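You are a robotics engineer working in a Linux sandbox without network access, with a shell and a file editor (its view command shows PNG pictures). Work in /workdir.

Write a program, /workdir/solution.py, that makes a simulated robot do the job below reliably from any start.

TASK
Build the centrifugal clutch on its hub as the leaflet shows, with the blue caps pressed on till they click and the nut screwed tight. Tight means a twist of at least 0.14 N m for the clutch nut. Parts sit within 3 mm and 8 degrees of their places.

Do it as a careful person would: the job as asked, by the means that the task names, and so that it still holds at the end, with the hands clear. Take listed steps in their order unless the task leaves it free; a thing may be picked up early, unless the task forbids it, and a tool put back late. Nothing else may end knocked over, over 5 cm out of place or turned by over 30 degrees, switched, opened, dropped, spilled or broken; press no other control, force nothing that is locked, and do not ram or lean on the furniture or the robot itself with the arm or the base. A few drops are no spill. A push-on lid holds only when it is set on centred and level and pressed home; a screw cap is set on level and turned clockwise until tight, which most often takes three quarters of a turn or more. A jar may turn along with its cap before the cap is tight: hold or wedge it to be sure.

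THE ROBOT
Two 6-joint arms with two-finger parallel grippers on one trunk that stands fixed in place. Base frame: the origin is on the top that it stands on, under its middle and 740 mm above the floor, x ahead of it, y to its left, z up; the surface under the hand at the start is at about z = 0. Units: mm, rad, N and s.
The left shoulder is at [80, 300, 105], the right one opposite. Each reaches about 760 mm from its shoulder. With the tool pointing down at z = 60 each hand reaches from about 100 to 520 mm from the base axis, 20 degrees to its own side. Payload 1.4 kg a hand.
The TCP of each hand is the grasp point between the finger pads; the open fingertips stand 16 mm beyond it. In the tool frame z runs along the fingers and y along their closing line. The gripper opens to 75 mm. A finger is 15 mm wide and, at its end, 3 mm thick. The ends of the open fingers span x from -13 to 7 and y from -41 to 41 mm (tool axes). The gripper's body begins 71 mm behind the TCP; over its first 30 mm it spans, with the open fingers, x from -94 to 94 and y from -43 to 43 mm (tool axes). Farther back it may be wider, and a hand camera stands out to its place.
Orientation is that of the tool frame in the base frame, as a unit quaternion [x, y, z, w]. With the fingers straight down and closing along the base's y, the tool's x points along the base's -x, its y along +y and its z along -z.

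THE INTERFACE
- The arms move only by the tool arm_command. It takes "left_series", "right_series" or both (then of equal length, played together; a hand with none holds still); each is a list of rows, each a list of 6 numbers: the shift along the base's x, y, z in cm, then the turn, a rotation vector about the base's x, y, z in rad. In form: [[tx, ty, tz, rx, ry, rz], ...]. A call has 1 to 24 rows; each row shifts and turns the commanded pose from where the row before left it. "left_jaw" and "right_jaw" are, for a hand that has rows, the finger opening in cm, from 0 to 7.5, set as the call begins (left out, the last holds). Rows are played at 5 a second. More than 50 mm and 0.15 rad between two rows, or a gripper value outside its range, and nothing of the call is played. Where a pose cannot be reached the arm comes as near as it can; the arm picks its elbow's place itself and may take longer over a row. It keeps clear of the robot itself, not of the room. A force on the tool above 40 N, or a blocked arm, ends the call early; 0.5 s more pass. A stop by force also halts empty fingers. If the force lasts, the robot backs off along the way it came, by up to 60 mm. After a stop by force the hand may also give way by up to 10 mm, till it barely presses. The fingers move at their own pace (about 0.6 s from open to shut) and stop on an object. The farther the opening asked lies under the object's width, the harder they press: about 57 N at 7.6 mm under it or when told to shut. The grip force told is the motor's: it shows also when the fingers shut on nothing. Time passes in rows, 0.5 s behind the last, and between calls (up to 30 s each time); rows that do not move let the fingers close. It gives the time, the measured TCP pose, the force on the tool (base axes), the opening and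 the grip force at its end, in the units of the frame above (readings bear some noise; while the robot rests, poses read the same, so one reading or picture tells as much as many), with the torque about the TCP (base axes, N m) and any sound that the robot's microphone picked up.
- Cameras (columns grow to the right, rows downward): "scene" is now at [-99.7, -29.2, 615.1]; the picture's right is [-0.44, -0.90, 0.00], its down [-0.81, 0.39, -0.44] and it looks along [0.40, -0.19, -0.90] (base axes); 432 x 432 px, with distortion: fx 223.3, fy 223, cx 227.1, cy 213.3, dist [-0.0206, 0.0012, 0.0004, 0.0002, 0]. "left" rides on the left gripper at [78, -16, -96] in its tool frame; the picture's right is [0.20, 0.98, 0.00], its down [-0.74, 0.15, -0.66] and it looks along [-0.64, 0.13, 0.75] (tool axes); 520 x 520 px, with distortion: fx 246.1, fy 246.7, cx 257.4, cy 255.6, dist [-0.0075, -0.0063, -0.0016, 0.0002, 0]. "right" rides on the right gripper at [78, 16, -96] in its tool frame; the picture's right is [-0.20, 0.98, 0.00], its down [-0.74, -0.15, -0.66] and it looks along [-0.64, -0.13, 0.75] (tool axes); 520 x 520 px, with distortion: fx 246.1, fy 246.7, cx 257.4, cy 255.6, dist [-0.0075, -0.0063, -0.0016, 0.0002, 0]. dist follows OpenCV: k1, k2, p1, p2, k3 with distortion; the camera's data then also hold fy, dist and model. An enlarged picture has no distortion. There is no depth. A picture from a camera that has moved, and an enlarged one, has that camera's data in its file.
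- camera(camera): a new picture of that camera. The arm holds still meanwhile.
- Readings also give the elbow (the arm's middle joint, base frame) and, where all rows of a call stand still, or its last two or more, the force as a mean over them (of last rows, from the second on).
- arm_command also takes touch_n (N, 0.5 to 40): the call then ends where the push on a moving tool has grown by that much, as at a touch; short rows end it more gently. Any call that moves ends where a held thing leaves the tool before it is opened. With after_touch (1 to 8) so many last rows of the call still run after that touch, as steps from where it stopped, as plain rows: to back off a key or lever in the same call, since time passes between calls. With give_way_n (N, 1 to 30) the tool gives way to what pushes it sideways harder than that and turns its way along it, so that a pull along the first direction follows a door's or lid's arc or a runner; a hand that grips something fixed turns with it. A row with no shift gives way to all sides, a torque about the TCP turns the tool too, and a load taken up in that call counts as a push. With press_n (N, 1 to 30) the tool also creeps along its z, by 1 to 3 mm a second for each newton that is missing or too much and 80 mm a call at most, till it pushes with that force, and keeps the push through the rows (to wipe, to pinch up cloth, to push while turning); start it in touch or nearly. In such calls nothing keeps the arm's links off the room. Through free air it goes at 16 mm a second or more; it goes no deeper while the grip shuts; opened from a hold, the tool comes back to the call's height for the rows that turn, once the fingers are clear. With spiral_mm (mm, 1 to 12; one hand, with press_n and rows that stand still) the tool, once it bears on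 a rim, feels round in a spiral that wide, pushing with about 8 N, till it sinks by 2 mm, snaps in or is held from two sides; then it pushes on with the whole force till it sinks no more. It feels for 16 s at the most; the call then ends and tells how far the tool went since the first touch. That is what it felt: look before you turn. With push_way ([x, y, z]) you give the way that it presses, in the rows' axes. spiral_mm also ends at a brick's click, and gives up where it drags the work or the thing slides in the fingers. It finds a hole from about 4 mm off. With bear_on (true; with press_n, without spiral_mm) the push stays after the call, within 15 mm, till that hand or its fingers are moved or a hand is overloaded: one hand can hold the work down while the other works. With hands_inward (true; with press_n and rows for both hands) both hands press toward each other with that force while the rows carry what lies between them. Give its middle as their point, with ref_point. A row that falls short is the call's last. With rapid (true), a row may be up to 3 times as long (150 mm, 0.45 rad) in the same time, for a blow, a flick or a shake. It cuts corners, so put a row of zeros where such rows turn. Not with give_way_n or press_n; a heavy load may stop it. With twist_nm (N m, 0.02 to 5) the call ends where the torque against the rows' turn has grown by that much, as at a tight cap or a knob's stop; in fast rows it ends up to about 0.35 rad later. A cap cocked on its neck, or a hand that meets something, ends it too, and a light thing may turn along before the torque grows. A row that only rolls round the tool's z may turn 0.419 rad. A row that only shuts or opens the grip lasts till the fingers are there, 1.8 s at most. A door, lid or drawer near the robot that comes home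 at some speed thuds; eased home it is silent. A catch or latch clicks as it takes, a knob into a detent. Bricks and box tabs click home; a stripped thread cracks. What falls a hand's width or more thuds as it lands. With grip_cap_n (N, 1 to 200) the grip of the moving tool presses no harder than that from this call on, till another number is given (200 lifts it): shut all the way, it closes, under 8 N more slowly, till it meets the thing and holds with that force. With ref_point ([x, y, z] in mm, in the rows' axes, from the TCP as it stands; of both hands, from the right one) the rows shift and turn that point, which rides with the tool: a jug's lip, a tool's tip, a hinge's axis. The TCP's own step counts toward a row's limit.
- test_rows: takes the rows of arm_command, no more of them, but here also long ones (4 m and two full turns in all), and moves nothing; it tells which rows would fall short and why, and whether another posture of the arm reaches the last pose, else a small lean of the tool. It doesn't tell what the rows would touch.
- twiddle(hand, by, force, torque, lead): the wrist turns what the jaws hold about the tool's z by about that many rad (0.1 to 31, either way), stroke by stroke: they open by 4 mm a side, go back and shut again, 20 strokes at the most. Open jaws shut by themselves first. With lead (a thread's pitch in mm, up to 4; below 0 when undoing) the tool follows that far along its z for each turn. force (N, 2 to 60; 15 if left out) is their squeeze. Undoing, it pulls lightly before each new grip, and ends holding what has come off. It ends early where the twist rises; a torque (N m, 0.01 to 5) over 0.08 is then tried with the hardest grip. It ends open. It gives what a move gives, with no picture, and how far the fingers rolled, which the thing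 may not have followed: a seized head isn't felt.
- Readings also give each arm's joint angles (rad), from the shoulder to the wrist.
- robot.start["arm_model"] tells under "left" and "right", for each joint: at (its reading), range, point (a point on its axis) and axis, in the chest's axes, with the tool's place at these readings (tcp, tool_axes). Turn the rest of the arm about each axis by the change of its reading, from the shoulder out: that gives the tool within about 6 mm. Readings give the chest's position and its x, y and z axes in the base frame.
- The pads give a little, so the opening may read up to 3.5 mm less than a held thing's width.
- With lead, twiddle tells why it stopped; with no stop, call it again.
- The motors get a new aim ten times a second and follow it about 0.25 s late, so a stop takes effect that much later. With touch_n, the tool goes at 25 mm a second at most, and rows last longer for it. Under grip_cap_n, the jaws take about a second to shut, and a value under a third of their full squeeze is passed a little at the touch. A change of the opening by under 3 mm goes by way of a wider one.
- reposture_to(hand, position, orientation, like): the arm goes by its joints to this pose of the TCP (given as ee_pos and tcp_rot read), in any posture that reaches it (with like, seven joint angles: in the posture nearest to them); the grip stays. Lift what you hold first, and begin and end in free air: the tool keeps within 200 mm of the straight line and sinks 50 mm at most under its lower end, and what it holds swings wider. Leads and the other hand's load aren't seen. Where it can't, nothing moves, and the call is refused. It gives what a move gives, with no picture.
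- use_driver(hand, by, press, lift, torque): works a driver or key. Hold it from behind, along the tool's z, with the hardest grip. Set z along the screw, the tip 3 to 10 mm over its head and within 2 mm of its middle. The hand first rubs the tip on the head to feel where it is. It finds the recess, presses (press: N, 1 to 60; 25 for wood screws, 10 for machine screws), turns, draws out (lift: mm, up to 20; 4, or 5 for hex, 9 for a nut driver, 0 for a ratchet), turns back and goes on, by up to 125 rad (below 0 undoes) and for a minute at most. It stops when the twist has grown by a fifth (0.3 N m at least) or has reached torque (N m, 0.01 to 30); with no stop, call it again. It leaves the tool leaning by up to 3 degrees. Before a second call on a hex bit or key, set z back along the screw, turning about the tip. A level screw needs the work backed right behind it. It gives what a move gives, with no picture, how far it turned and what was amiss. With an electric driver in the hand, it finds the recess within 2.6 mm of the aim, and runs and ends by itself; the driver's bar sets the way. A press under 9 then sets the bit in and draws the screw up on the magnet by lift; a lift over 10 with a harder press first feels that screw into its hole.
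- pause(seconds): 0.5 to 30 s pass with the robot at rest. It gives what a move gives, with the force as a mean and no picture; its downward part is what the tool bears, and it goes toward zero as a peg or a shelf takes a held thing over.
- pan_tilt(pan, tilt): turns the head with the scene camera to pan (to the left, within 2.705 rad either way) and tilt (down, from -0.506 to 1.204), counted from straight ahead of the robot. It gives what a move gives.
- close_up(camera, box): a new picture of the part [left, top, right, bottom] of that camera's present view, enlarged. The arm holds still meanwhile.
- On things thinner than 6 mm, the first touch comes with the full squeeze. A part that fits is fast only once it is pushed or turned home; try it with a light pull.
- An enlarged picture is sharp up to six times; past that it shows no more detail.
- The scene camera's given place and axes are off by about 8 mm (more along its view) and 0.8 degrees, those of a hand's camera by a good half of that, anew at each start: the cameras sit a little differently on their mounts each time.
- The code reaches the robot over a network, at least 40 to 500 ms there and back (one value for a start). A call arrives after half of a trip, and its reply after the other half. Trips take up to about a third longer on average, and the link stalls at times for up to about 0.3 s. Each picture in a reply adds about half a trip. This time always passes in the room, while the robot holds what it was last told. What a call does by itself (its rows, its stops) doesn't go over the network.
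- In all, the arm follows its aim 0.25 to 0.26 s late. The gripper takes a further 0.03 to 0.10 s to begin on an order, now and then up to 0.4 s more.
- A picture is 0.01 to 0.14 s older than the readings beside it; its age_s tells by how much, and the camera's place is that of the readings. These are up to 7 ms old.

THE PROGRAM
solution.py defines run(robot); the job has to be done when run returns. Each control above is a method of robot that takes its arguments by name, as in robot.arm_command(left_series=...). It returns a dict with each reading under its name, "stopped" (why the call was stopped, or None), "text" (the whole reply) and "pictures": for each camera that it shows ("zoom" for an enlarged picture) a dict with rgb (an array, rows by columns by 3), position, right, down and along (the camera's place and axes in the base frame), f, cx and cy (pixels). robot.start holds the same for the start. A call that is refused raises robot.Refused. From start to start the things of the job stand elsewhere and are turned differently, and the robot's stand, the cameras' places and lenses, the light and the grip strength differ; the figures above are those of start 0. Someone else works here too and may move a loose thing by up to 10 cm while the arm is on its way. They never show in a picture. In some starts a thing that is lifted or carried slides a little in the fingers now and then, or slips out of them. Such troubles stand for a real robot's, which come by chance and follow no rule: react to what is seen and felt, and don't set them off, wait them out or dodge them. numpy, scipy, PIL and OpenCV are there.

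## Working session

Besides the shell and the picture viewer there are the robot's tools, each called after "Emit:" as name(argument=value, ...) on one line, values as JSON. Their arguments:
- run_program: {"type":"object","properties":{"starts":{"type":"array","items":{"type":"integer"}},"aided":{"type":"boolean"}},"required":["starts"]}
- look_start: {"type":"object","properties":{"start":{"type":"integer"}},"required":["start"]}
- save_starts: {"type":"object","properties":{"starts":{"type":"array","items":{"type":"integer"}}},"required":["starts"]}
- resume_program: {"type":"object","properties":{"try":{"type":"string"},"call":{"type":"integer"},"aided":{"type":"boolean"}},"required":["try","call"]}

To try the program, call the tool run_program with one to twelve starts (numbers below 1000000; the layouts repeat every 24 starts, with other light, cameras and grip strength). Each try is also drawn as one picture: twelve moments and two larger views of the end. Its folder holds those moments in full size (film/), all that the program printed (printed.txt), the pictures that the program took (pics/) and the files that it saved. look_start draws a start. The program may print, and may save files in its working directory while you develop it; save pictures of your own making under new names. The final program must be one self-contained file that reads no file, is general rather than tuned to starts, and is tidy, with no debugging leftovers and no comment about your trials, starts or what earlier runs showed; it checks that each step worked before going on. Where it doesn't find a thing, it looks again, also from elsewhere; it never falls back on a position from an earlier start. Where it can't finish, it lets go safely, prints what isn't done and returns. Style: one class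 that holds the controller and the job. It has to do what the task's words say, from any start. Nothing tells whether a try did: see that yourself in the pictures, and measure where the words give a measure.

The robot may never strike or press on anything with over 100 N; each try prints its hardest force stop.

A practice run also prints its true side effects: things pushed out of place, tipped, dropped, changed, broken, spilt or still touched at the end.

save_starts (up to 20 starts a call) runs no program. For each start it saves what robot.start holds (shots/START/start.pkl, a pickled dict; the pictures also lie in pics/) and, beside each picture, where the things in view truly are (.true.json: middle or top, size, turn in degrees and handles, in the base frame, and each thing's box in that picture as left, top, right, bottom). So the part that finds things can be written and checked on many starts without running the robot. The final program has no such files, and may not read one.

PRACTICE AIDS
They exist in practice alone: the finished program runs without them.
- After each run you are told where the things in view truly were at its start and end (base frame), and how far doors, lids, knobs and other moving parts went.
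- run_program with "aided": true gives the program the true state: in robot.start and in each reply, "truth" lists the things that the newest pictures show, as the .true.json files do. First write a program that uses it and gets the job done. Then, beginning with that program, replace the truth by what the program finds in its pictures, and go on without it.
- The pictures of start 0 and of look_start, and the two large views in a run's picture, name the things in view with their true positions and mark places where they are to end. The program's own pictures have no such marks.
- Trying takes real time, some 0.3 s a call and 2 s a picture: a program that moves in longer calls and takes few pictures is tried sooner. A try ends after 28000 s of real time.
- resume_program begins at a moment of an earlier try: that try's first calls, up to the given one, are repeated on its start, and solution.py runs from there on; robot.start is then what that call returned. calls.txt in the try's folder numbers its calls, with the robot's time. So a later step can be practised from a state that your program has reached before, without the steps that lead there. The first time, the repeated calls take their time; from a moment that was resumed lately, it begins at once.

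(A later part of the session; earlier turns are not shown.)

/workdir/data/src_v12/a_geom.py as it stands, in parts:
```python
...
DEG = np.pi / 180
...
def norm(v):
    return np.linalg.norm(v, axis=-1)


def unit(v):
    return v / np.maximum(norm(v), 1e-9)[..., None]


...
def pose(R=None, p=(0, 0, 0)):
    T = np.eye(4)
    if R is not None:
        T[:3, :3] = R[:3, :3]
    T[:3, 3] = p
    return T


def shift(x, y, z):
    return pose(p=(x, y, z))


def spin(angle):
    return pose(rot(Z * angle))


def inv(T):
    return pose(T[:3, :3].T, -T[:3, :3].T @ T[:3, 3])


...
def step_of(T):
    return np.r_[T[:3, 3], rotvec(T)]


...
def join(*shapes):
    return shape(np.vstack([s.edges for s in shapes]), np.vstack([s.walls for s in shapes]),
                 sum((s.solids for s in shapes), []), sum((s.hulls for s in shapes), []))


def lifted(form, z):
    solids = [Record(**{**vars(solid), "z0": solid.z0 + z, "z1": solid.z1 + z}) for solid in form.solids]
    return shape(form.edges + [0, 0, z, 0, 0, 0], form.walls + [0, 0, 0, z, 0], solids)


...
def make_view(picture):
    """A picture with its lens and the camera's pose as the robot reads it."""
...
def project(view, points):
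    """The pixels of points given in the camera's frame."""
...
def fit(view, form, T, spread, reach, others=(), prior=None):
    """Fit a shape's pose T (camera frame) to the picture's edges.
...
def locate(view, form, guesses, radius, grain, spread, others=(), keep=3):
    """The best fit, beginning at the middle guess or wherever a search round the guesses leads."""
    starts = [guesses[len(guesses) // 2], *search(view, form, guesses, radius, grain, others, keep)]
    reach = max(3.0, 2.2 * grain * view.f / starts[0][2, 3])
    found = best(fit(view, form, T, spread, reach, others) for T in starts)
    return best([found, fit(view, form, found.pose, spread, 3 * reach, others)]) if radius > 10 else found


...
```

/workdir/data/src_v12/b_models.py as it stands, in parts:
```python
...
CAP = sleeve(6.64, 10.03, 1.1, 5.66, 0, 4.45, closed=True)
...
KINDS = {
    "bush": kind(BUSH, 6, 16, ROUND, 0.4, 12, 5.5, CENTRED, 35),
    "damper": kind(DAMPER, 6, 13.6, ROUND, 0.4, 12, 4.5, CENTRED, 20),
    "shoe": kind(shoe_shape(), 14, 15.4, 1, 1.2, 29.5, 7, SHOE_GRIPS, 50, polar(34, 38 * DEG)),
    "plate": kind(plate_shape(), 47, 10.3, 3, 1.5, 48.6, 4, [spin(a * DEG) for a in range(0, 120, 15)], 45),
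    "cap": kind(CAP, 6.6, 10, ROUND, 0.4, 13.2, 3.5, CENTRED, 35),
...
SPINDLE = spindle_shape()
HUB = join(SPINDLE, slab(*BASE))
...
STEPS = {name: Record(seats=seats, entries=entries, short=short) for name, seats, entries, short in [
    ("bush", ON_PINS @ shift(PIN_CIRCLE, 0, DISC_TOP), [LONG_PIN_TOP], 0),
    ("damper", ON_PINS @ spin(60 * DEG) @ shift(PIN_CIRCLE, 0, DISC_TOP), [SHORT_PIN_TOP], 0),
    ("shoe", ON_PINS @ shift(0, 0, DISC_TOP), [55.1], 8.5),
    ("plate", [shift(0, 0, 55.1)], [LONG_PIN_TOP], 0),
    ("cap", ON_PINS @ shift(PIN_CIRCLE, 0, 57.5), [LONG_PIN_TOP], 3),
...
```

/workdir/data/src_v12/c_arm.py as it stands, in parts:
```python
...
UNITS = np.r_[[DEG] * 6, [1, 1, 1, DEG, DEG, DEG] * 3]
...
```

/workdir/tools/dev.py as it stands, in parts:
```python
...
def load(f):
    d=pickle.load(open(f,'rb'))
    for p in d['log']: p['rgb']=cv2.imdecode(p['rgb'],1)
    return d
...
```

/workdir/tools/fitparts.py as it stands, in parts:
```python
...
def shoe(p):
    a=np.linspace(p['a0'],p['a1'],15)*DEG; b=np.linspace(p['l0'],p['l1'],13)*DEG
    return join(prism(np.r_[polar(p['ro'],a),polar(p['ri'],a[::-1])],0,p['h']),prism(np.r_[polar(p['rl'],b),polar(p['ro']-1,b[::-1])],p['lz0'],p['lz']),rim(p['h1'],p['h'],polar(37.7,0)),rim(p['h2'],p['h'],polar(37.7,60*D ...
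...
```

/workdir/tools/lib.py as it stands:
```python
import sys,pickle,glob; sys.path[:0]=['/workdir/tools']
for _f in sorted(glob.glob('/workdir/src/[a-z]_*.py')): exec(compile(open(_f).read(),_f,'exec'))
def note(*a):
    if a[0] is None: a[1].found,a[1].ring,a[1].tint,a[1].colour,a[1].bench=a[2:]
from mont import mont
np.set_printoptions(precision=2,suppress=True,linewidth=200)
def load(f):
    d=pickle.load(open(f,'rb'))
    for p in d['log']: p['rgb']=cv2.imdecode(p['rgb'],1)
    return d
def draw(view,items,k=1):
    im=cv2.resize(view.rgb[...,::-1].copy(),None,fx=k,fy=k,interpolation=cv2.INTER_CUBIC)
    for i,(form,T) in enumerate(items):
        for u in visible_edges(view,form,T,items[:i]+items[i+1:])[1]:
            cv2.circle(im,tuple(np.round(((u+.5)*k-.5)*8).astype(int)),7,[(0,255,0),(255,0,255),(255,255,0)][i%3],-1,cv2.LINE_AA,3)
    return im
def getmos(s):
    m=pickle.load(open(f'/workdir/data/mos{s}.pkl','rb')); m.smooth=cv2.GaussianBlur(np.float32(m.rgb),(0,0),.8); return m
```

View /workdir/view/m.png

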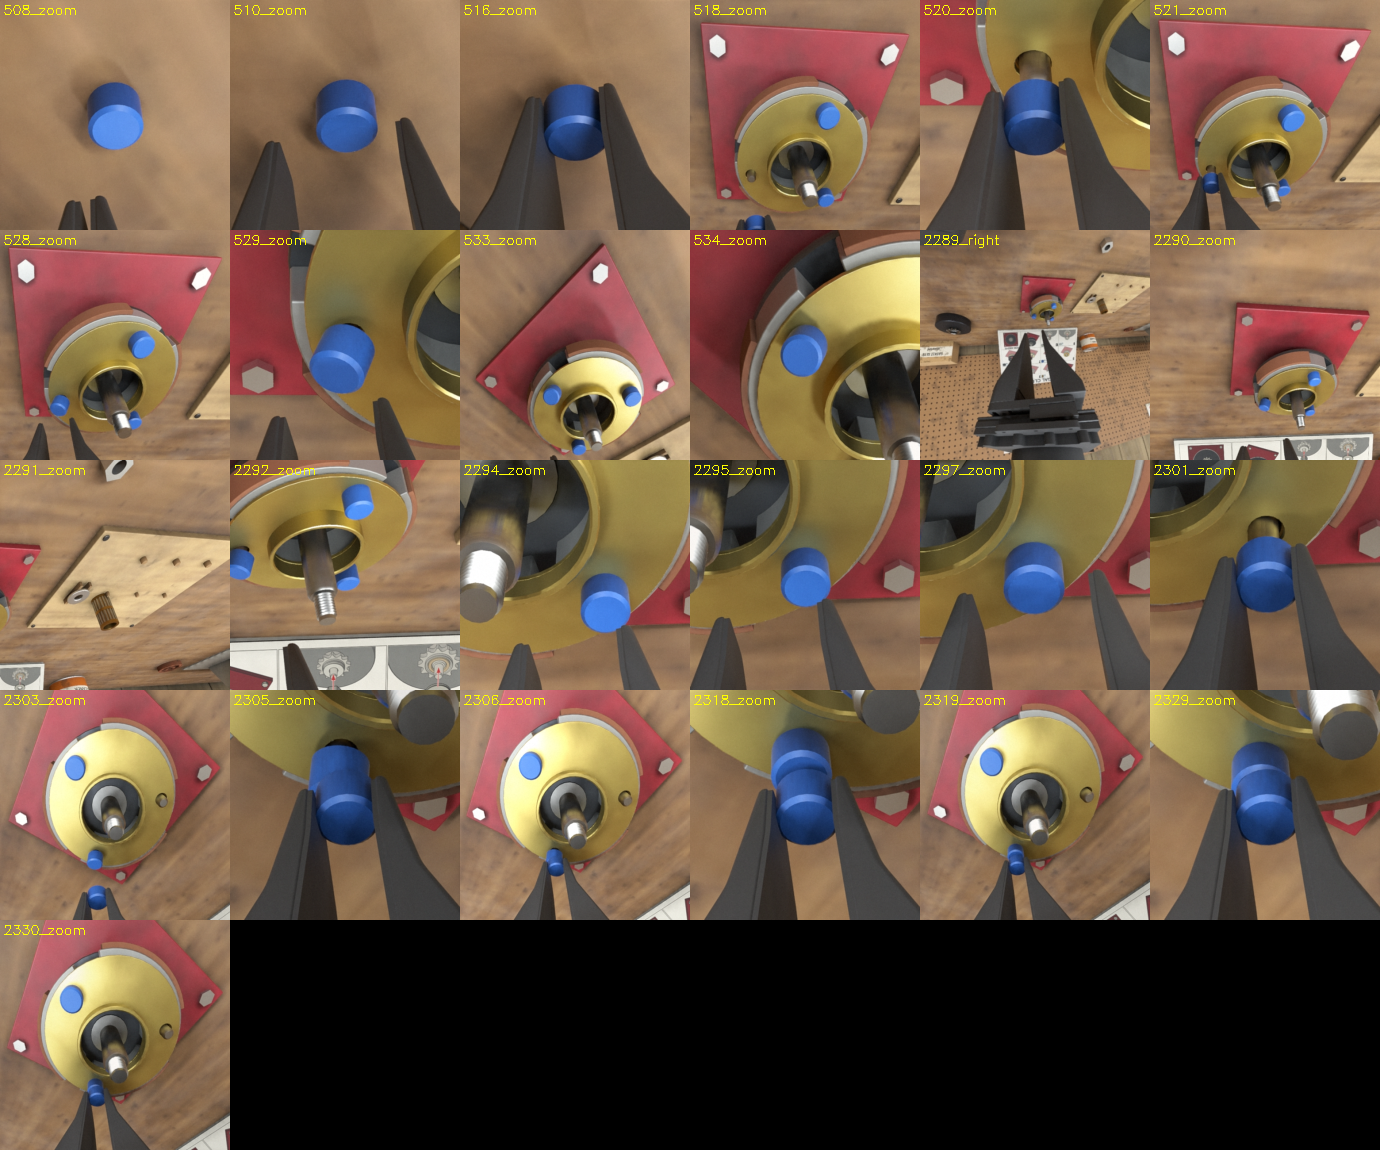

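```bash
cd /workdir
cat > tools/cock.py <<'E'
import sys,json; sys.path.insert(0,'/workdir/tools')
from hv import *
def pic(run,n):
    j=json.load(open(f'runs/{run}/pics/{n:03d}_zoom.json')); j['rgb']=cv2.imread(f'runs/{run}/pics/{n:03d}_zoom.png')[...,::-1].copy(); return make_view(j)
if __name__=='__main__':
  hub=shift(310,-130,0)@spin(44*DEG); plate=shift(0,0,55.1)
  for a,c in ((528,529),(533,534)):
    v=pic('066_start334',a); g=inv(v.pose)@hub; F=join(HUB,lifted(KINDS['plate'].form,55.1))
    h=locate(v,F,[shift(*unit(g[:3,3])*d)@g@spin(t*DEG) for d in range(-15,16,5) for t in (-6,-3,0,3,6)],40,1.5,[9,9,9,.05,.05,.05],keep=8)
    h=fit(v,F,h.pose,[9,9,9,.05,.05,.05],4); w=pic('066_start334',c)
    s=min((h.pose@S for S in STEPS['cap'].seats),key=lambda T:norm(project(w,T[:3,3])-260)); oth=[(SPINDLE,h.pose),(KINDS['plate'].form,h.pose@plate)]
    print(a,'hub %.2f'%h.score)
    for lean in (.03,.1,.2):
      for up in (0,2):
        L=2*np.diag(np.square([2.5,2.5,2.5,lean,lean,1e-3]))+np.diag([1,1,1,1e-4,1e-4,1e-4]); g=s@shift(0,0,up)
        f=locate(w,CAP,[shift(*unit(g[:3,3])*d)@g for d in (-5,0,5)],10.5,.4,L,oth,keep=4)
        print(lean,up,'%.2f %.2f'%(f.score,f.shown),step_of(inv(s)@f.pose)/UNITS[6:12])
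E
python3 tools/cock.py; grep -h -B1 "INSPECT cap" runs/0[56]*/trace.txt | grep -E "sight|INSPECT" | awk '/sight/{s=$4} /INSPECT/{print s, $NF}' | sort -n | awk '{a[NR]=$0} END{for(i=1;i<=12;i++) printf "%s | ", a[i]; print NR, a[int(NR/2)]}'
```

```text
528 hub 0.56
0.03 0 0.27 0.81 [ 2.38  3.8  -1.85  0.26  2.94  0.01]
0.03 2 0.37 0.79 [ 4.91  2.76 -0.99  0.23  0.42  0.  ]
0.1 0 0.86 1.00 [-0.19 -0.53  3.51 -1.21 20.91  0.46]
0.1 2 0.35 0.88 [4.02 1.47 0.8  0.97 4.39 0.01]
0.2 0 0.86 1.00 [-0.19 -0.53  3.51 -1.2  20.93  0.54]
0.2 2 0.88 1.00 [-0.2  -0.64  3.64 -1.36 20.93 -0.03]
533 hub 0.60
0.03 0 0.36 1.00 [ 3.59 -0.03  1.78  0.07  2.54  0.  ]
0.03 2 0.38 0.63 [ 1.16  2.3  -4.28  0.36  0.54  0.  ]
0.1 0 0.47 0.60 [-2.01  3.11 -4.59 -1.59  9.   -0.  ]
0.1 2 0.88 1.00 [-0.42  0.08  1.89 -0.99 21.58  0.21]
0.2 0 0.50 0.60 [-2.43  2.99 -4.83 -4.08 11.41  0.16]
0.2 2 0.88 1.00 [-0.42  0.08  1.91 -0.97 21.65  0.34]
0.72 0.16 | 0.72 0.50 | 0.73 0.25 | 0.74 0.15 | 0.74 0.32 | 0.76 0.06 | 0.76 0.11 | 0.76 0.18 | 0.76 0.20 | 0.76 0.63 | 0.77 0.29 | 0.77 0.44 | 144 0.88 0.39
```

```bash
cd /workdir && ls && wc -l src/*.py && cat src/d_survey.py
```

```text
__pycache__
ba0.pkl
data
pics
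runs
shots
solution.py
src
start0
tools
view
   380 src/a_geom.py
   284 src/b_models.py
   123 src/c_arm.py
   242 src/d_survey.py
   944 src/e_job.py
  1973 total


# ---------------------------------------------------------------- finding things on the bench

# How a part may rest: tipped by so many degrees, and the turns in which that is searched for.
UPRIGHT, LYING = (0, [0]), (90, range(0, 180, 12))
ATTITUDES = {
    "drum": [(0, range(0, 30, 10))],
    "plate": [(0, range(0, 120, 10))],
    "shoe": [(0, range(0, 360, 6))],
    "bearing": [UPRIGHT, (90, range(0, 180, 9))],
    "washer": [UPRIGHT, (22, range(0, 360, 45))],
    "nut": [(0, range(0, 60, 12)), LYING],
    "cap": [UPRIGHT, (180, [0]), (90, range(0, 360, 20))],
    "bush": [UPRIGHT, LYING],
    "damper": [UPRIGHT, LYING],
}

# A part's colour against the bench, as ranges of logarithms: lightness, red over blue, and green.
TINTS = {
    "drum": [(-1.2, -0.1), (-0.55, -0.25), (-0.05, 0.0)],
    "plate": [(-0.4, 0.7), (0.1, 0.5), (0.14, 0.23)],
    "shoe": [(-0.2, 0.6), (-0.42, -0.12), (-0.04, 0.04)],
    "bearing": [(-1.05, 0.4), (-0.38, 0.62), (-0.05, 0.16)],
    "washer": [(-0.2, 0.8), (-0.45, -0.12), (-0.03, 0.04)],
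    "nut": [(-0.3, 0.6), (-0.4, -0.08), (-0.02, 0.04)],
    "cap": [(-0.5, 0.4), (-1.6, -1.0), (-0.1, 0.05)],
    "bush": [(-0.7, 0.3), (0.3, 1.0), (-0.15, 0.26)],
    "damper": [(-1.1, -0.5), (-0.5, -0.28), (-0.06, 0.02)],
}
FAINT, LIKELY, SURE, PLAIN = 0.4, 0.47, 0.6, 0.66  # grades of the merit with which a part is seen


def stitch(whole, tiles):
    """One sharp picture from close-ups, each evened out to the colours of the whole view."""
    f, n = np.median([tile.f for tile in tiles]), len(whole.rgb)
    corners = np.vstack([([[0], [n - 1]] - tile.lens[:2, 2]) * f / tile.f for tile in tiles])
    low = np.floor(corners.min(0))
    size = tuple((np.ceil(corners.max(0)) - low).astype(int))
    ramp = np.minimum(np.minimum(np.arange(n), np.arange(n)[::-1]) + 0.1, 20)
    grid = np.dstack(np.meshgrid(np.arange(12, n, 24), np.arange(12, n, 24))) - 0.5
    total = 0
    for tile in tiles:
        rays = 500 * np.dstack([(grid - tile.lens[:2, 2]) / tile.f, np.ones(grid.shape[:2])])
        gain = np.median((sample(cv2.blur(whole.smooth, (3, 3)), project(whole, rays)) + 1) /
                         (sample(cv2.blur(tile.smooth, (24, 24)), grid) + 1), (0, 1))
        layers = np.dstack([tile.rgb * gain, np.ones((n, n))]) * np.outer(ramp, ramp)[..., None]
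        placing = np.c_[np.eye(2), -tile.lens[:2, 2] - low * tile.f / f] * f / tile.f
        total += cv2.warpAffine(np.float32(layers), placing, size)
    right, down, along, position = whole.pose[:3].T
    view = make_view(dict(rgb=np.uint8(np.clip(total[..., :3] / np.maximum(total[..., 3:], 1e-6), 0, 255)),
                          f=f, cx=-low[0], cy=-low[1], right=right, down=down, along=along, position=position))
    view.masked = cv2.dilate(np.uint8(total[..., 3] == 0), np.ones((9, 9)))
    return view


def red_middle(view):
    """About where the hub's red base lies, or None. The red on the leaflet is farther off."""
    hue, strength, light = cv2.split(cv2.cvtColor(view.rgb, cv2.COLOR_RGB2HSV))
    rows, columns = np.nonzero(((hue > 168) | (hue < 3)) & (strength > 110) & (light > 60))
    points = on_plane(view, np.c_[columns, rows], BASE[4])[:, :2] if len(rows) else np.zeros((0, 2))
    points = points[(points[:, 0] > 100) & (points[:, 0] < 480) & (np.abs(points[:, 1]) < 520)]
    if len(points) < 150:
        return None
    centre = points[norm(points - np.median(points, 0)).argmin()]
    for _ in range(4):
        centre = np.array(cv2.minAreaRect(np.float32(points[norm(points - centre) < 115]))[0])
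    return np.r_[centre, 0]


def find_jig(view, near):
    """The jig's pose before the camera: first its square base, then which side has the board, then all of it."""
    def search_for(form, T, turns, depths, radius):
        guesses = [shift(*unit(T[:3, 3]) * depth) @ T @ spin(turn * DEG) for depth in depths for turn in turns]
        return locate(view, form, guesses, radius, 1.5, [6, 6, 6, 0.015, 0.015, 0.03], keep=6)

    level = inv(view.pose) @ shift(*near)
    base = search_for(slab(*BASE), level, range(0, 90, 3), [0], 30).pose
    level = pose(level @ spin(heading((inv(level) @ base)[:, 0])), base[:3, 3])
    sides = [side + turn for side in range(0, 360, 90) for turn in (-1, 0, 1)]
    found = search_for(JIG, level, sides, (-20, -10, 0, 10, 20), 15)
    return search_for(JIG, found.pose, (-0.5, 0, 0.5), (-8, 0, 8), 12)


def find_leaflet(view, hub):
    """The pose of the leaflet's lower edge. It stands behind the hub."""
    behind = hub @ spin(BASE_YAW) @ shift(205, 0, 0)
    guesses = [inv(view.pose) @ behind @ shift(x, y, 0) @ spin(turn * DEG)
               for x in (-25, 0, 25) for y in range(-90, 91, 30) for turn in (-2, 0, 2)]
    found = locate(view, LEAFLET, guesses, 18, 2, [9, 9, 0.5, 0.003, 0.003, 0.03])
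    return on_bench(view.pose @ found.pose) if found.score > 0.55 else behind


def on_bench(T):
    return shift(*T[:2, 3], 0) @ spin(heading(T[:, 0]))


def floor_at(floors, point):
    return max(floor[2] for floor in floors if gaps(point * [[1, 1, 0]] - Z, [floor])[0] < 0)


def grounded(view, name, T, floors):
    """The part at pose T, slid along the line of sight till it rests on the highest floor that it meets."""
    part = Record(name=name, pose=T)
    ray = middle(part) - view.pose[:3, 3]
    for height in sorted({floor[2] for floor in floors}, reverse=True):
        part.pose = shift(*ray * (height - lowest(part)) / ray[2]) @ part.pose
        if floor_at(floors, middle(part)) >= height:
            break
    return part


def silhouette(view, part):
    corners = project(view, apply(inv(view.pose) @ part.pose, KINDS[part.name].form.edges[:, :3]))
    return cv2.fillConvexPoly(np.zeros_like(view.masked), cv2.convexHull(np.int32(corners)), 1)


def tint_error(name, colours, bench):
    """How far colours lie outside the range of a kind of part, in units of what light may change.
    Where metal glares white, its colour tells nothing."""
    mix = np.array([[1 / 3, 1, -0.5], [1 / 3, 0, 1], [1 / 3, -1, -0.5]])
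    tint = np.log((colours + 3.0) / (bench + 3.0)) @ mix
    glare = 0 if name in ("drum", "damper", "cap") else np.clip((colours.min(-1) - 170.0) / 60, 0, 0.8)
    return norm((tint - np.clip(tint, *np.transpose(TINTS[name]))) / [0.4, 0.2, 0.08]) * (1 - glare)


def contrast(colours, ground, plain):
    """From 0 to 1, how plainly colours differ from a ground; a mere shadow counts for little."""
    change = np.log((colours + 20.0) / (ground + 20.0))
    return np.clip(norm(change - 0.6 * change.mean(-1, keepdims=True)) / plain - 0.4, 0, 1)


def likely_spots(view, name, area, bench):
    """The pixels of an area where something of a part's size and colour stands out, the plainest first."""
    sort = KINDS[name]
    scale = 4 * view.pose[2, 3] / view.f / max(sort.radius, sort.span / 2)
    small = cv2.resize(view.rgb, None, fx=scale, fy=scale, interpolation=cv2.INTER_AREA)
    plain = np.minimum(contrast(small, cv2.medianBlur(small, 31), 0.16), contrast(small, bench, 0.16))
    if name == "bearing":  # on the whole it has the bench's colour, but its needles make stripes
        stripes = contrast(np.float32(view.rgb), cv2.blur(view.smooth, (9, 9)), 0.12)
        plain = np.maximum(plain, 1.5 * cv2.resize(stripes, plain.shape[::-1], interpolation=cv2.INTER_AREA))
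    likeness = plain * np.exp(-3 * tint_error(name, small, bench) ** 2)
    blobs = cv2.GaussianBlur(likeness, (0, 0), 2) - 0.8 * cv2.GaussianBlur(likeness, (0, 0), 5)
    for _ in range(400):
        spot = cv2.minMaxLoc(blobs)[3]
        cv2.circle(blobs, spot, 6, -1, -1)
        pixel = (np.array(spot) + 0.5) / scale
        if in_picture(view, pixel) and norm(area - on_plane(view, pixel, 0)).min() < 15:
            yield pixel


def rated(view, part, found, bench):
    """The part with its merit: how well its edges fit, how much of it shows, how it stands out, and its colour.
    A large part that stands level is known by its shape even where its colour is off."""
    inside = silhouette(view, part)
    colour = np.array(cv2.mean(view.rgb, cv2.erode(inside, np.ones((3, 3))))[:3])
    around = cv2.dilate(inside, np.ones((11, 11))) - cv2.dilate(inside, np.ones((5, 5)))
    outlined = cv2.mean(contrast(view.smooth, colour, 0.08), around)[0]
    part.merit = found.score * min(found.shown / 0.7, 1) * min(outlined / 0.9, 1)
    known_by_shape = KINDS[part.name].span > 30 and part.pose[2, 2] > 0.95
    part.merit *= max(np.exp(-tint_error(part.name, colour, bench) ** 2), 0.85 * known_by_shape)
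    note(None, part, found, outlined, tint_error(part.name, colour, bench), colour, bench)
    return part


def match_part(view, name, pixel, floors, built, bench, keep=2):
    """The attitudes and places in which a part may explain the picture round a pixel, with their merits."""
    sort, camera, large = KINDS[name], inv(view.pose), KINDS[name].span > 30
    others = [(form, camera @ T) for form, T in built]
    for lean, turns in ATTITUDES[name]:
        tipped = pose(rot(X * lean * DEG)) @ shift(*-sort.middle)
        spot = middle(grounded(view, name, shift(*on_plane(view, pixel, 0)[0]) @ tipped, floors))
        near = crop(view, pixel, (2.2 * sort.span + 4) * view.f / apply(camera, spot)[2])
        guesses = [camera @ shift(*spot) @ spin(turn * DEG) @ tipped for turn in turns]
        give = 0.1 if name == "washer" else 0.04 if large else 0.01
        spread = [3, 3, 3, give, 0.2 if lean == 90 else give, 0.2 if len(sort.turns) < ROUND and not lean else 1e-3]
        for T in search(near, sort.form, guesses, sort.span, 1.5 * sort.grain, others, keep):
            T = camera @ grounded(view, name, view.pose @ T, floors).pose
            ray = np.r_[unit(inv(T)[:3, 3]), 0, 0, 0]
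            leeway = np.diag(np.square(spread)) - 8 * np.outer(ray, ray)
            found = fit(near, sort.form, T, leeway, max(3, 3 * sort.grain * view.f / T[2, 3]), others)
            if large and 0.3 < found.score < 0.75:
                nearby = [found.pose @ spin(turn * DEG) for turn in range(-8, 9, 2)]
                found = locate(near, sort.form, nearby, 6, 0.7, leeway, others)
            if found.score > 0.35:
                yield rated(near, grounded(view, name, view.pose @ found.pose, floors), found, bench)


def match_propped(view, name, pixel, bench):
    """The same for a large round part that has fallen against or onto something. Its size tells its distance."""
    sort, camera, spread = KINDS[name], inv(view.pose), [8, 8, 8, 0.15, 0.15, 0.1]
    for lean, height in product(range(1, 66, 9), (0, LONG_PIN_TOP - 8)):
        tipped = pose(rot(X * lean * DEG)) @ shift(*-sort.middle)
        spot = on_plane(view, pixel, height - lowest(Record(name=name, pose=tipped)))[0]
        near = crop(view, pixel, 2.2 * sort.span * view.f / apply(camera, spot)[2])
        guesses = camera @ shift(*spot) @ turns_of(ROUND) @ tipped
        found = locate(near, sort.form, guesses, sort.span, 1.5 * sort.grain, spread)
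        if found.score > 0.35:
            guesses = [found.pose @ spin(turn * DEG) for turn in ATTITUDES[name][0][1]]
            found = best(fit(near, sort.form, T, spread, 9) for T in guesses)
            yield rated(near, Record(name=name, pose=view.pose @ found.pose, by_hand=True), found, bench)


def find_parts(view, wanted, area, floors, built, bench):
    """What looks like the wanted parts in an area. Large ones come first and cover their place."""
    parts = []
    for name in sorted(wanted, key=lambda name: -KINDS[name].span):
        for pixel in islice(likely_spots(view, name, area, bench), 20 + len(area) // 12):
            for part in apart(match_part(view, name, pixel, floors, built, bench)):
                parts.append(part)
                if part.merit > PLAIN:
                    view.masked |= silhouette(view, part)
            if sum(part.name == name and part.merit > PLAIN for part in parts) >= wanted[name]:
                break
    return apart(parts)


def in_sight(view, points, blocks):
    """Which of these points a view shows with room round them."""
    rays = points + (view.pose[:3, 3] - points) * np.linspace(0, 1, 30)[:, None, None]
    free = (gaps(rays, blocks) > 0.2 * rays[..., 2]) | (rays[..., 2] < 20)
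    return in_picture(view, project(view, apply(inv(view.pose), points)), view.f / 30) & free.all(0)


def apart(parts):
    """The parts by falling merit, without those that would share their place with a better one."""
    kept = []
    for part in sorted(parts, key=lambda part: -part.merit):
        if part.merit > FAINT and not any(overlap(part, other) or overlap(other, part) for other in kept):
            kept.append(part)
    return kept


def overlap(part, other):
    return gaps(middle(part)[None], part_blocks(other))[0] < 2


def work_area(hub, scenery):
    """Points, 20 mm apart, of the free bench round the hub that an arm can reach."""
    points = apply(hub @ spin(BASE_YAW), np.mgrid[-332:310:20, -540:541:20, 0:1].reshape(3, -1).T)
    stretch = np.min([norm(points[:, :2] - foot[:2]) for foot in ARM_FEET.values()], 0)
    return points[(norm(points - hub[:3, 3]) < 560) & (stretch < 740) & (gaps(points, scenery) > 5)]
```

```bash
cd /workdir && cat src/b_models.py
```

```text
# ---------------------------------------------------------------- the clutch
# Every part has its origin in the middle of its foot and its axis along z.

PIN_CIRCLE = 37.7
DISC_TOP, LONG_PIN_TOP, SHORT_PIN_TOP, SHAFT_TOP = 39.1, 65.9, 52.9, 103.9

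# The jig: the hub's red base, the peg board beside it with its two rails, and what sticks out of them.
BASE_YAW = -44 * DEG
BASE, BOARD, RAILS = (0, 0, 72, 72, 8), (-12.6, 236.5, 87.6, 105.5, 8.6), (-12, 161, 18, 9, 16)
STUDS = [*[(x, y, 5.5, 12) for x in (-61.4, 61.4) for y in (-61.4, 61.4)],
         *[(x, y, 3.6, 10.5) for x in (-92.7, 68.7) for y in (137.8, 335)],
         *[(x, y, radius, 16) for x, radius in ((-11.5, 2.3), (-70.3, 3.3)) for y in (211.3, 261.7, 312)]]


def sleeve(radius, height, chamfer, face, foot, bore, closed=False):
    """A short tube, chamfered to this radius at its top face, and by so much at its foot."""
    rims = [rim(radius, foot), rim(radius, height - chamfer), rim(face, height), rim(bore, 0)]
    rims += [rim(face, 0)] * (foot > 0.5) + [rim(bore, height)] * (not closed)
    return join(tube(radius, 0, height - chamfer), tube(radius, height - chamfer, height, top_radius=face), *rims)


def spindle_shape():
    pieces = [tube(49.85, 33.7, DISC_TOP), rim(49.85, DISC_TOP), rim(49.85, 33.7), rim(14.2, 41.3),
              tube(7.5, 41.3, 87), tube(5, 89, 102.4), rim(4.35, SHAFT_TOP)]
    for k in range(6):
        at = polar(PIN_CIRCLE, 60 * k * DEG)
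        radius, tip, top = (2.5, 1.77, SHORT_PIN_TOP) if k % 2 else (3.5, 2.47, LONG_PIN_TOP)
        pieces += [tube(radius, DISC_TOP, top - 1.5, at), rim(tip, top, at)]
    return join(*pieces)


def slab(x, y, length, width, top):
    """A rectangle on the bench, given in the axes of the hub's base by its middle and half sides."""
    corners = [[x + i * length, y + j * width, 0] for i, j in ((1, 1), (-1, 1), (-1, -1), (1, -1))]
    return prism(apply(spin(BASE_YAW), corners)[:, :2], 0.7, top, 3)


def shoe_shape():
    """Its origin is the hub's axis, and its pivot hole lies on the x axis."""
    body, lining = np.linspace(-13.7, 89.8, 15) * DEG, np.linspace(12.2, 89.3, 13) * DEG
    return join(prism(np.r_[polar(49.16, body), polar(24.3, body[::-1])], 0, 15.4),
                prism(np.r_[polar(51.64, lining), polar(48, lining[::-1])], 0, 14.9),
                rim(6.6, 15.4, polar(PIN_CIRCLE, 0)), rim(6.6, 15.4, polar(PIN_CIRCLE, 60 * DEG)))


def plate_shape():
    holes = [rim(4.16, 1.7, polar(PIN_CIRCLE, 120 * k * DEG)) for k in range(3)]
    return join(tube(47.08, 0, 1.7, bore=22.1), rim(47.08, 1.7), tube(24.3, 1.7, 10.3, bore=22.1),
                rim(24.3, 10.3), rim(22.1, 10.3), rim(22.1, 0.4), *holes)


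def drum_shape():
    teeth = (np.arange(48) // 4 * 30 + np.tile([-11, -2, 2, 11], 12)) * DEG
    sprocket = prism(polar(np.tile([17.95, 22.9, 22.9, 17.95], 12), teeth), 41.5, 45.5, 2.5)
    sprocket.edges = sprocket.edges[sprocket.edges[:, 2] > 45.4]
    return join(tube(55.6, 0, 31.6), rim(55.3, 0), rim(55, 32.4), sprocket,
                tube(14.55, 33, 47.6), rim(14.55, 47.6), rim(11.85, 47.6))


def turns_of(count):
    return np.array([spin(2 * np.pi * k / count) for k in range(count)])


def kind(form, radius, height, turns, grain, width, tip, grips, force, foot=(0, 0), sag=0):
    """A kind of part. It looks the same in so many turns about its axis and is searched for with
    that grain. The fingers close on that width with that force, their tips so high above its
    foot; each grip gives the place between them and the direction of the hand's camera. The arm
    may sag by so much under its weight."""
    centre = np.r_[foot, height / 2]
    return Record(form=form, radius=radius, height=height, turns=turns_of(turns), grain=grain, width=width,
                  force=force, sag=sag, foot=np.r_[foot, 0], middle=centre, span=norm(form.edges[:, :3] - centre).max(),
                  grips=[shift(0, 0, tip) @ grip for grip in grips])


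ROUND, CENTRED = 36, [np.eye(4)]
BUSH = sleeve(6.0, 16.15, 1.0, 5.19, 0.7, 4.33)
DAMPER = sleeve(6.02, 13.55, 0.85, 4.93, 1.1, 2.83)
CAP = sleeve(6.64, 10.03, 1.1, 5.66, 0, 4.45, closed=True)
WASHER = sleeve(13.97, 2.94, 0.55, 13.56, 0.2, 6.0)
BEARING = join(tube(11.43, 0, 48.1), *[rim(r, z) for r in (11.52, 8.3) for z in (0, 48.1)],
               *[rim(11.4, z) for z in (4.2, 21.9, 26.2, 43.9)])
NUT = join(prism(polar(11.07, 60 * np.arange(6) * DEG), 0, 15, 1), rim(5.25, 15), rim(5.25, 0))
SHOE_GRIPS = [spin(a * DEG) @ shift(36.9, 0, up) @ spin(b * DEG)
              for a, up in ((26, 0), (38, 0), (50, 0), (38, 3)) for b in (90, -90)]
KINDS = {
    "bush": kind(BUSH, 6, 16, ROUND, 0.4, 12, 5.5, CENTRED, 35),
    "damper": kind(DAMPER, 6, 13.6, ROUND, 0.4, 12, 4.5, CENTRED, 20),
    "shoe": kind(shoe_shape(), 14, 15.4, 1, 1.2, 29.5, 7, SHOE_GRIPS, 50, polar(34, 38 * DEG)),
    "plate": kind(plate_shape(), 47, 10.3, 3, 1.5, 48.6, 4, [spin(a * DEG) for a in range(0, 120, 15)], 45),
    "cap": kind(CAP, 6.6, 10, ROUND, 0.4, 13.2, 3.5, CENTRED, 35),
    "bearing": kind(BEARING, 11.4, 48, ROUND, 0.8, 22.8, 26, CENTRED, 35),
    "drum": kind(drum_shape(), 55.5, 47.5, 12, 1.5, 44.5, 36.5, [spin(15 * DEG)], 55, sag=18),
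    "washer": kind(WASHER, 14, 2.9, ROUND, 0.6, 28, 0.2, CENTRED, 30),
    "nut": kind(NUT, 11, 15, 6, 0.6, 19, 5, CENTRED, 45),
}
SPINDLE = spindle_shape()
HUB = join(SPINDLE, slab(*BASE))
JIG = join(HUB, slab(*BOARD))
LEAFLET = join(line([140, -210, 265], [0, -210, 3], 4), line([0, -210, 3], [0, 210, 3], 4),
               line([0, 210, 3], [140, 210, 265], 4))

# The leaflet's steps: each part's seats on the hub, the heights at which its foot meets a pin or
# a shoulder on the way down, and how far above its seat the fingers have to stop.
ON_PINS = turns_of(3)
STEPS = {name: Record(seats=seats, entries=entries, short=short) for name, seats, entries, short in [
    ("bush", ON_PINS @ shift(PIN_CIRCLE, 0, DISC_TOP), [LONG_PIN_TOP], 0),
    ("damper", ON_PINS @ spin(60 * DEG) @ shift(PIN_CIRCLE, 0, DISC_TOP), [SHORT_PIN_TOP], 0),
    ("shoe", ON_PINS @ shift(0, 0, DISC_TOP), [55.1], 8.5),
    ("plate", [shift(0, 0, 55.1)], [LONG_PIN_TOP], 0),
    ("cap", ON_PINS @ shift(PIN_CIRCLE, 0, 57.5), [LONG_PIN_TOP], 3),
    ("bearing", [shift(0, 0, 41.3)], [SHAFT_TOP, 89], 0),
    ("drum", [shift(0, 0, 41.3)], [89.4, 58], 0),
    ("washer", [shift(0, 0, 89.3)], [SHAFT_TOP], 4),
    ("nut", [shift(0, 0, 92.4)], [SHAFT_TOP], 9),
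]}
PITCH = 1.5
TIGHT = 0.3  # N m: twice what the nut needs, as the torque is only reckoned from the motors

# One finger in the tool frame, with y counted from its pad: the tip and the wider root.
FINGER_TIP = np.array([[4.72, 0, 15.75], [4.72, 2.84, 15.75], [-6.9, 0, 15.75], [-6.9, 2.84, 15.75],
                       [4.67, 0, -14], [4.67, 8.26, -14], [-30.3, 0, -14], [-30.3, 7, -14]])
FINGER_ROOT = np.r_[FINGER_TIP[4:], [[6.5, 0, -62], [6.5, 21, -62], [-68, 0, -62], [-68, 19, -62]]]
PALM = np.array([[x, y, z] for x in (-90, 8) for y in (-46, 46) for z in (-62, -100)])
BETWEEN_TIPS = np.array([-1.1, 0, 15.75])
DEEPER = shift(0, 0, 2.5)  # the fingertips reach past the middle of what is round between them
GAZE = np.array([-0.37, 0, 0.93])  # a direction in which the hand's camera sees past the fingers


def both_fingers(corners, opening):
    corners = corners + Y * opening / 2
    return [corners, corners * [1, -1, 1]]


def leaning(lean, place=(0, 0, 0)):
    """The tool's pose with its fingertips at a place, pointing down but for a lean about their closing line."""
    return pose(rot(Y * lean) @ rot(X * np.pi), place) @ shift(*-BETWEEN_TIPS)


def upright_grasps(part, leans):
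    """The ways to take a standing part: the tool's poses in its frame as it is taken and put, the
    width between the pads, and what speaks against each. A pad bridges a shoe's hollow side, the
    more so as it leans, and there the middle between its slanting edges has to lie on the grip."""
    sort = KINDS[part.name]
    for grip, lean in product(sort.grips, np.array(leans) * DEG):
        in_hollow = (sort.height - grip[2, 3]) * (part.name == "shoe")
        grasp, bridged = grip @ leaning(lean, in_hollow * (0.4 - 1.15 * lean) * X), in_hollow * max(-lean, 0)
        cost = 3 * lean ** 2 + 0.1 * bridged ** 2 + 0.5 * (grip - sort.grips[0])[2, 3]
        yield Record(taking=sort.turns @ grasp, putting=grasp, width=sort.width + bridged, cost=cost)


def righting_grasps(part):
    """The same for a tipped part. The hand takes it leaning one way and sets it down leaning the
    other, near enough to upright for it to fall on its foot; one on its head comes to lie."""
    sort, turns = KINDS[part.name], turns_of(ROUND)
    tall = sort.height > 30
    if part.name != "cap":
        turns = np.r_[turns, pose(rot(X * np.pi), Z * sort.height) @ turns]
    level = turns[np.abs((part.pose @ turns)[:, 2, 1]) < 0.1]
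    for first, second, way in product((26, 32, 38), np.array([33, 38]) + 8 * tall, (DEG, -DEG)):
        taking, putting = (leaning((tipping(part.pose) - lean) * way, sort.middle + 14 * tall * Z) @ DEEPER
                           for lean in (first, 90 - second))
        cost = (76 + 8 * tall - first - second) ** 2 / 60
        yield Record(taking=level @ taking, putting=putting, width=sort.width, cost=cost)


def end_grasps(part):
    """The same for a lying part that is carried by its two ends to where it can be righted."""
    sort = KINDS[part.name]
    for way in (1, -1):
        grasp = pose(rot(X * way * np.pi / 2), sort.middle) @ leaning(0) @ DEEPER
        yield Record(taking=sort.turns @ grasp, putting=grasp, width=sort.height, cost=1)


def hand_balls(opening):
    """The hand with its camera as balls (x, y, z, radius), with more to spare away from the tips."""
    points = []
    for hull, levels in ((FINGER_TIP, (0, 0.3, 0.65)), (FINGER_ROOT, (0, 0.25, 0.5, 0.75, 1))):
        for level in levels:
            a, b, c, d = hull[:4] + level * (hull[4:] - hull[:4])
            points += [a, c, *np.linspace(b, d, 3 + int(norm(d - b) / 14))]
    points = np.vstack([*both_fingers(np.array(points), opening), PALM])
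    bulges = [[85, 0, -104, 36], [40, 0, -120, 16], [-44, 0, -135, 40], [-44, 0, -175, 55]]
    heels = [[x, side * (opening / 2 + 9), z, 11] for side in (-1, 1) for x, z in ((-84, -61), (-64, -51))]
    return np.r_[np.c_[points, 0.03 * norm(points - BETWEEN_TIPS)], bulges, heels]


# ---------------------------------------------------------------- room to move
# A block is an upright box with rounded corners: x, y, top, corner radius, half length, half width, yaw.

def block(at, top, radius, half=(0, 0), yaw=0):
    return [*at[:2], top, radius, *half, yaw]


def middle(part):
    return apply(part.pose, KINDS[part.name].middle)


def lowest(part):
    return apply(part.pose, KINDS[part.name].form.edges[:, :3])[:, 2].min()


def highest(part):
    return apply(part.pose, KINDS[part.name].form.edges[:, :3])[:, 2].max()


def tipping(T):
    """0 for a part that stands or leans, 90 for one that lies and 180 for one on its head."""
    return 90 * int(angle_between(T[:3, 2], Z) / (90 * DEG) + 0.25)


def upright(part):
    return not tipping(part.pose)


def solid_blocks(form, T):
    return [block(top, top[2], solid.radius) for solid in form.solids for top in apply(T, [[*solid.at, solid.z1]])]


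def part_blocks(part):
    sort = KINDS[part.name]
    if part.name == "shoe":
        cores = np.c_[polar(38, np.linspace(0, 76, 5) * DEG), np.full(5, sort.height / 2)]
    elif part.pose[2, 2] < 0.99:
        cores = np.outer([0.2, 0.5, 0.8], Z * sort.height)
    else:
        return solid_blocks(sort.form, part.pose)
    return [block(core, highest(part), sort.radius) for core in apply(part.pose, cores)]


def gaps(points, blocks):
    """The distance of each point from the nearest block, negative inside one."""
    least = np.full(points.shape[:-1], 999.0)
    low, high = points.reshape(-1, 3).min(0), points.reshape(-1, 3).max(0)
    for x, y, top, radius, length, width, yaw in blocks:
        core = [x, y, min(top, high[2])]
        if norm(np.clip(core, low, high) - core) > radius + length + width + 40:
            continue
        dx, dy = points[..., 0] - x, points[..., 1] - y
        if length:
            u = np.abs(dx * np.cos(yaw) + dy * np.sin(yaw)) - length
            v = np.abs(dy * np.cos(yaw) - dx * np.sin(yaw)) - width
            beside = np.maximum(u, v) - radius
        else:
            beside = np.hypot(dx, dy) - radius
        least = np.minimum(least, np.maximum(beside, points[..., 2] - top))
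    return least


def riding(poses, balls):
    """For each tool pose, the middles of the balls that ride on the tool."""
    return balls[:, :3] @ np.swapaxes(poses[..., :3, :3], -1, -2) + poses[..., None, :3, 3]


def clearance(poses, balls, blocks):
    return (gaps(np.float32(riding(poses, balls)), blocks) - balls[:, 3]).min(-1)


def crowding(room):
    """A cost that fades with room and has no end below -1."""
    return np.where(room > -1, 4 * np.exp(-np.maximum(room, -1)), np.inf)


def cheapest(plans):
    return min(plans, key=lambda plan: plan.cost, default=Record(cost=np.inf))


def scenery_blocks(leaflet, hub):
    """The leaning leaflet as a flight of steps, whatever stands at the back of the bench, and the robot's feet."""
    back = block(apply(hub @ spin(BASE_YAW), 515 * X), 115, 0, (200, 900), heading(hub[:, 0]) + BASE_YAW)
    steps = [block(apply(leaflet, [150 + x, 0, 0]), 1.9 * x + 38, 0, (150, 210), heading(leaflet[:, 0]))
             for x in range(0, 140, 20)]
    feet = [each for foot in ARM_FEET.values() for each in (block(foot, 4, 0, (38, 102)), block(foot, 140, 40))]
    return steps + feet + [back, block((-5, 0), 15, 62)]


def jig_blocks(hub):
    """The floors that parts may rest on, and the things that stick out of them."""
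    base = hub @ spin(BASE_YAW)
    slabs = [block(apply(base, [x, y, 0]), top, 0, half, heading(base[:, 0]))
             for x, y, *half, top in (BASE, BOARD, RAILS)]
    studs = [block(apply(base, [x, y, 0]), top, radius) for x, y, radius, top in STUDS]
    return [block((0, 0), 0, 5000), *slabs[:2]], slabs[2:] + studs + solid_blocks(SPINDLE, hub @ shift(0, 0, 1))
```

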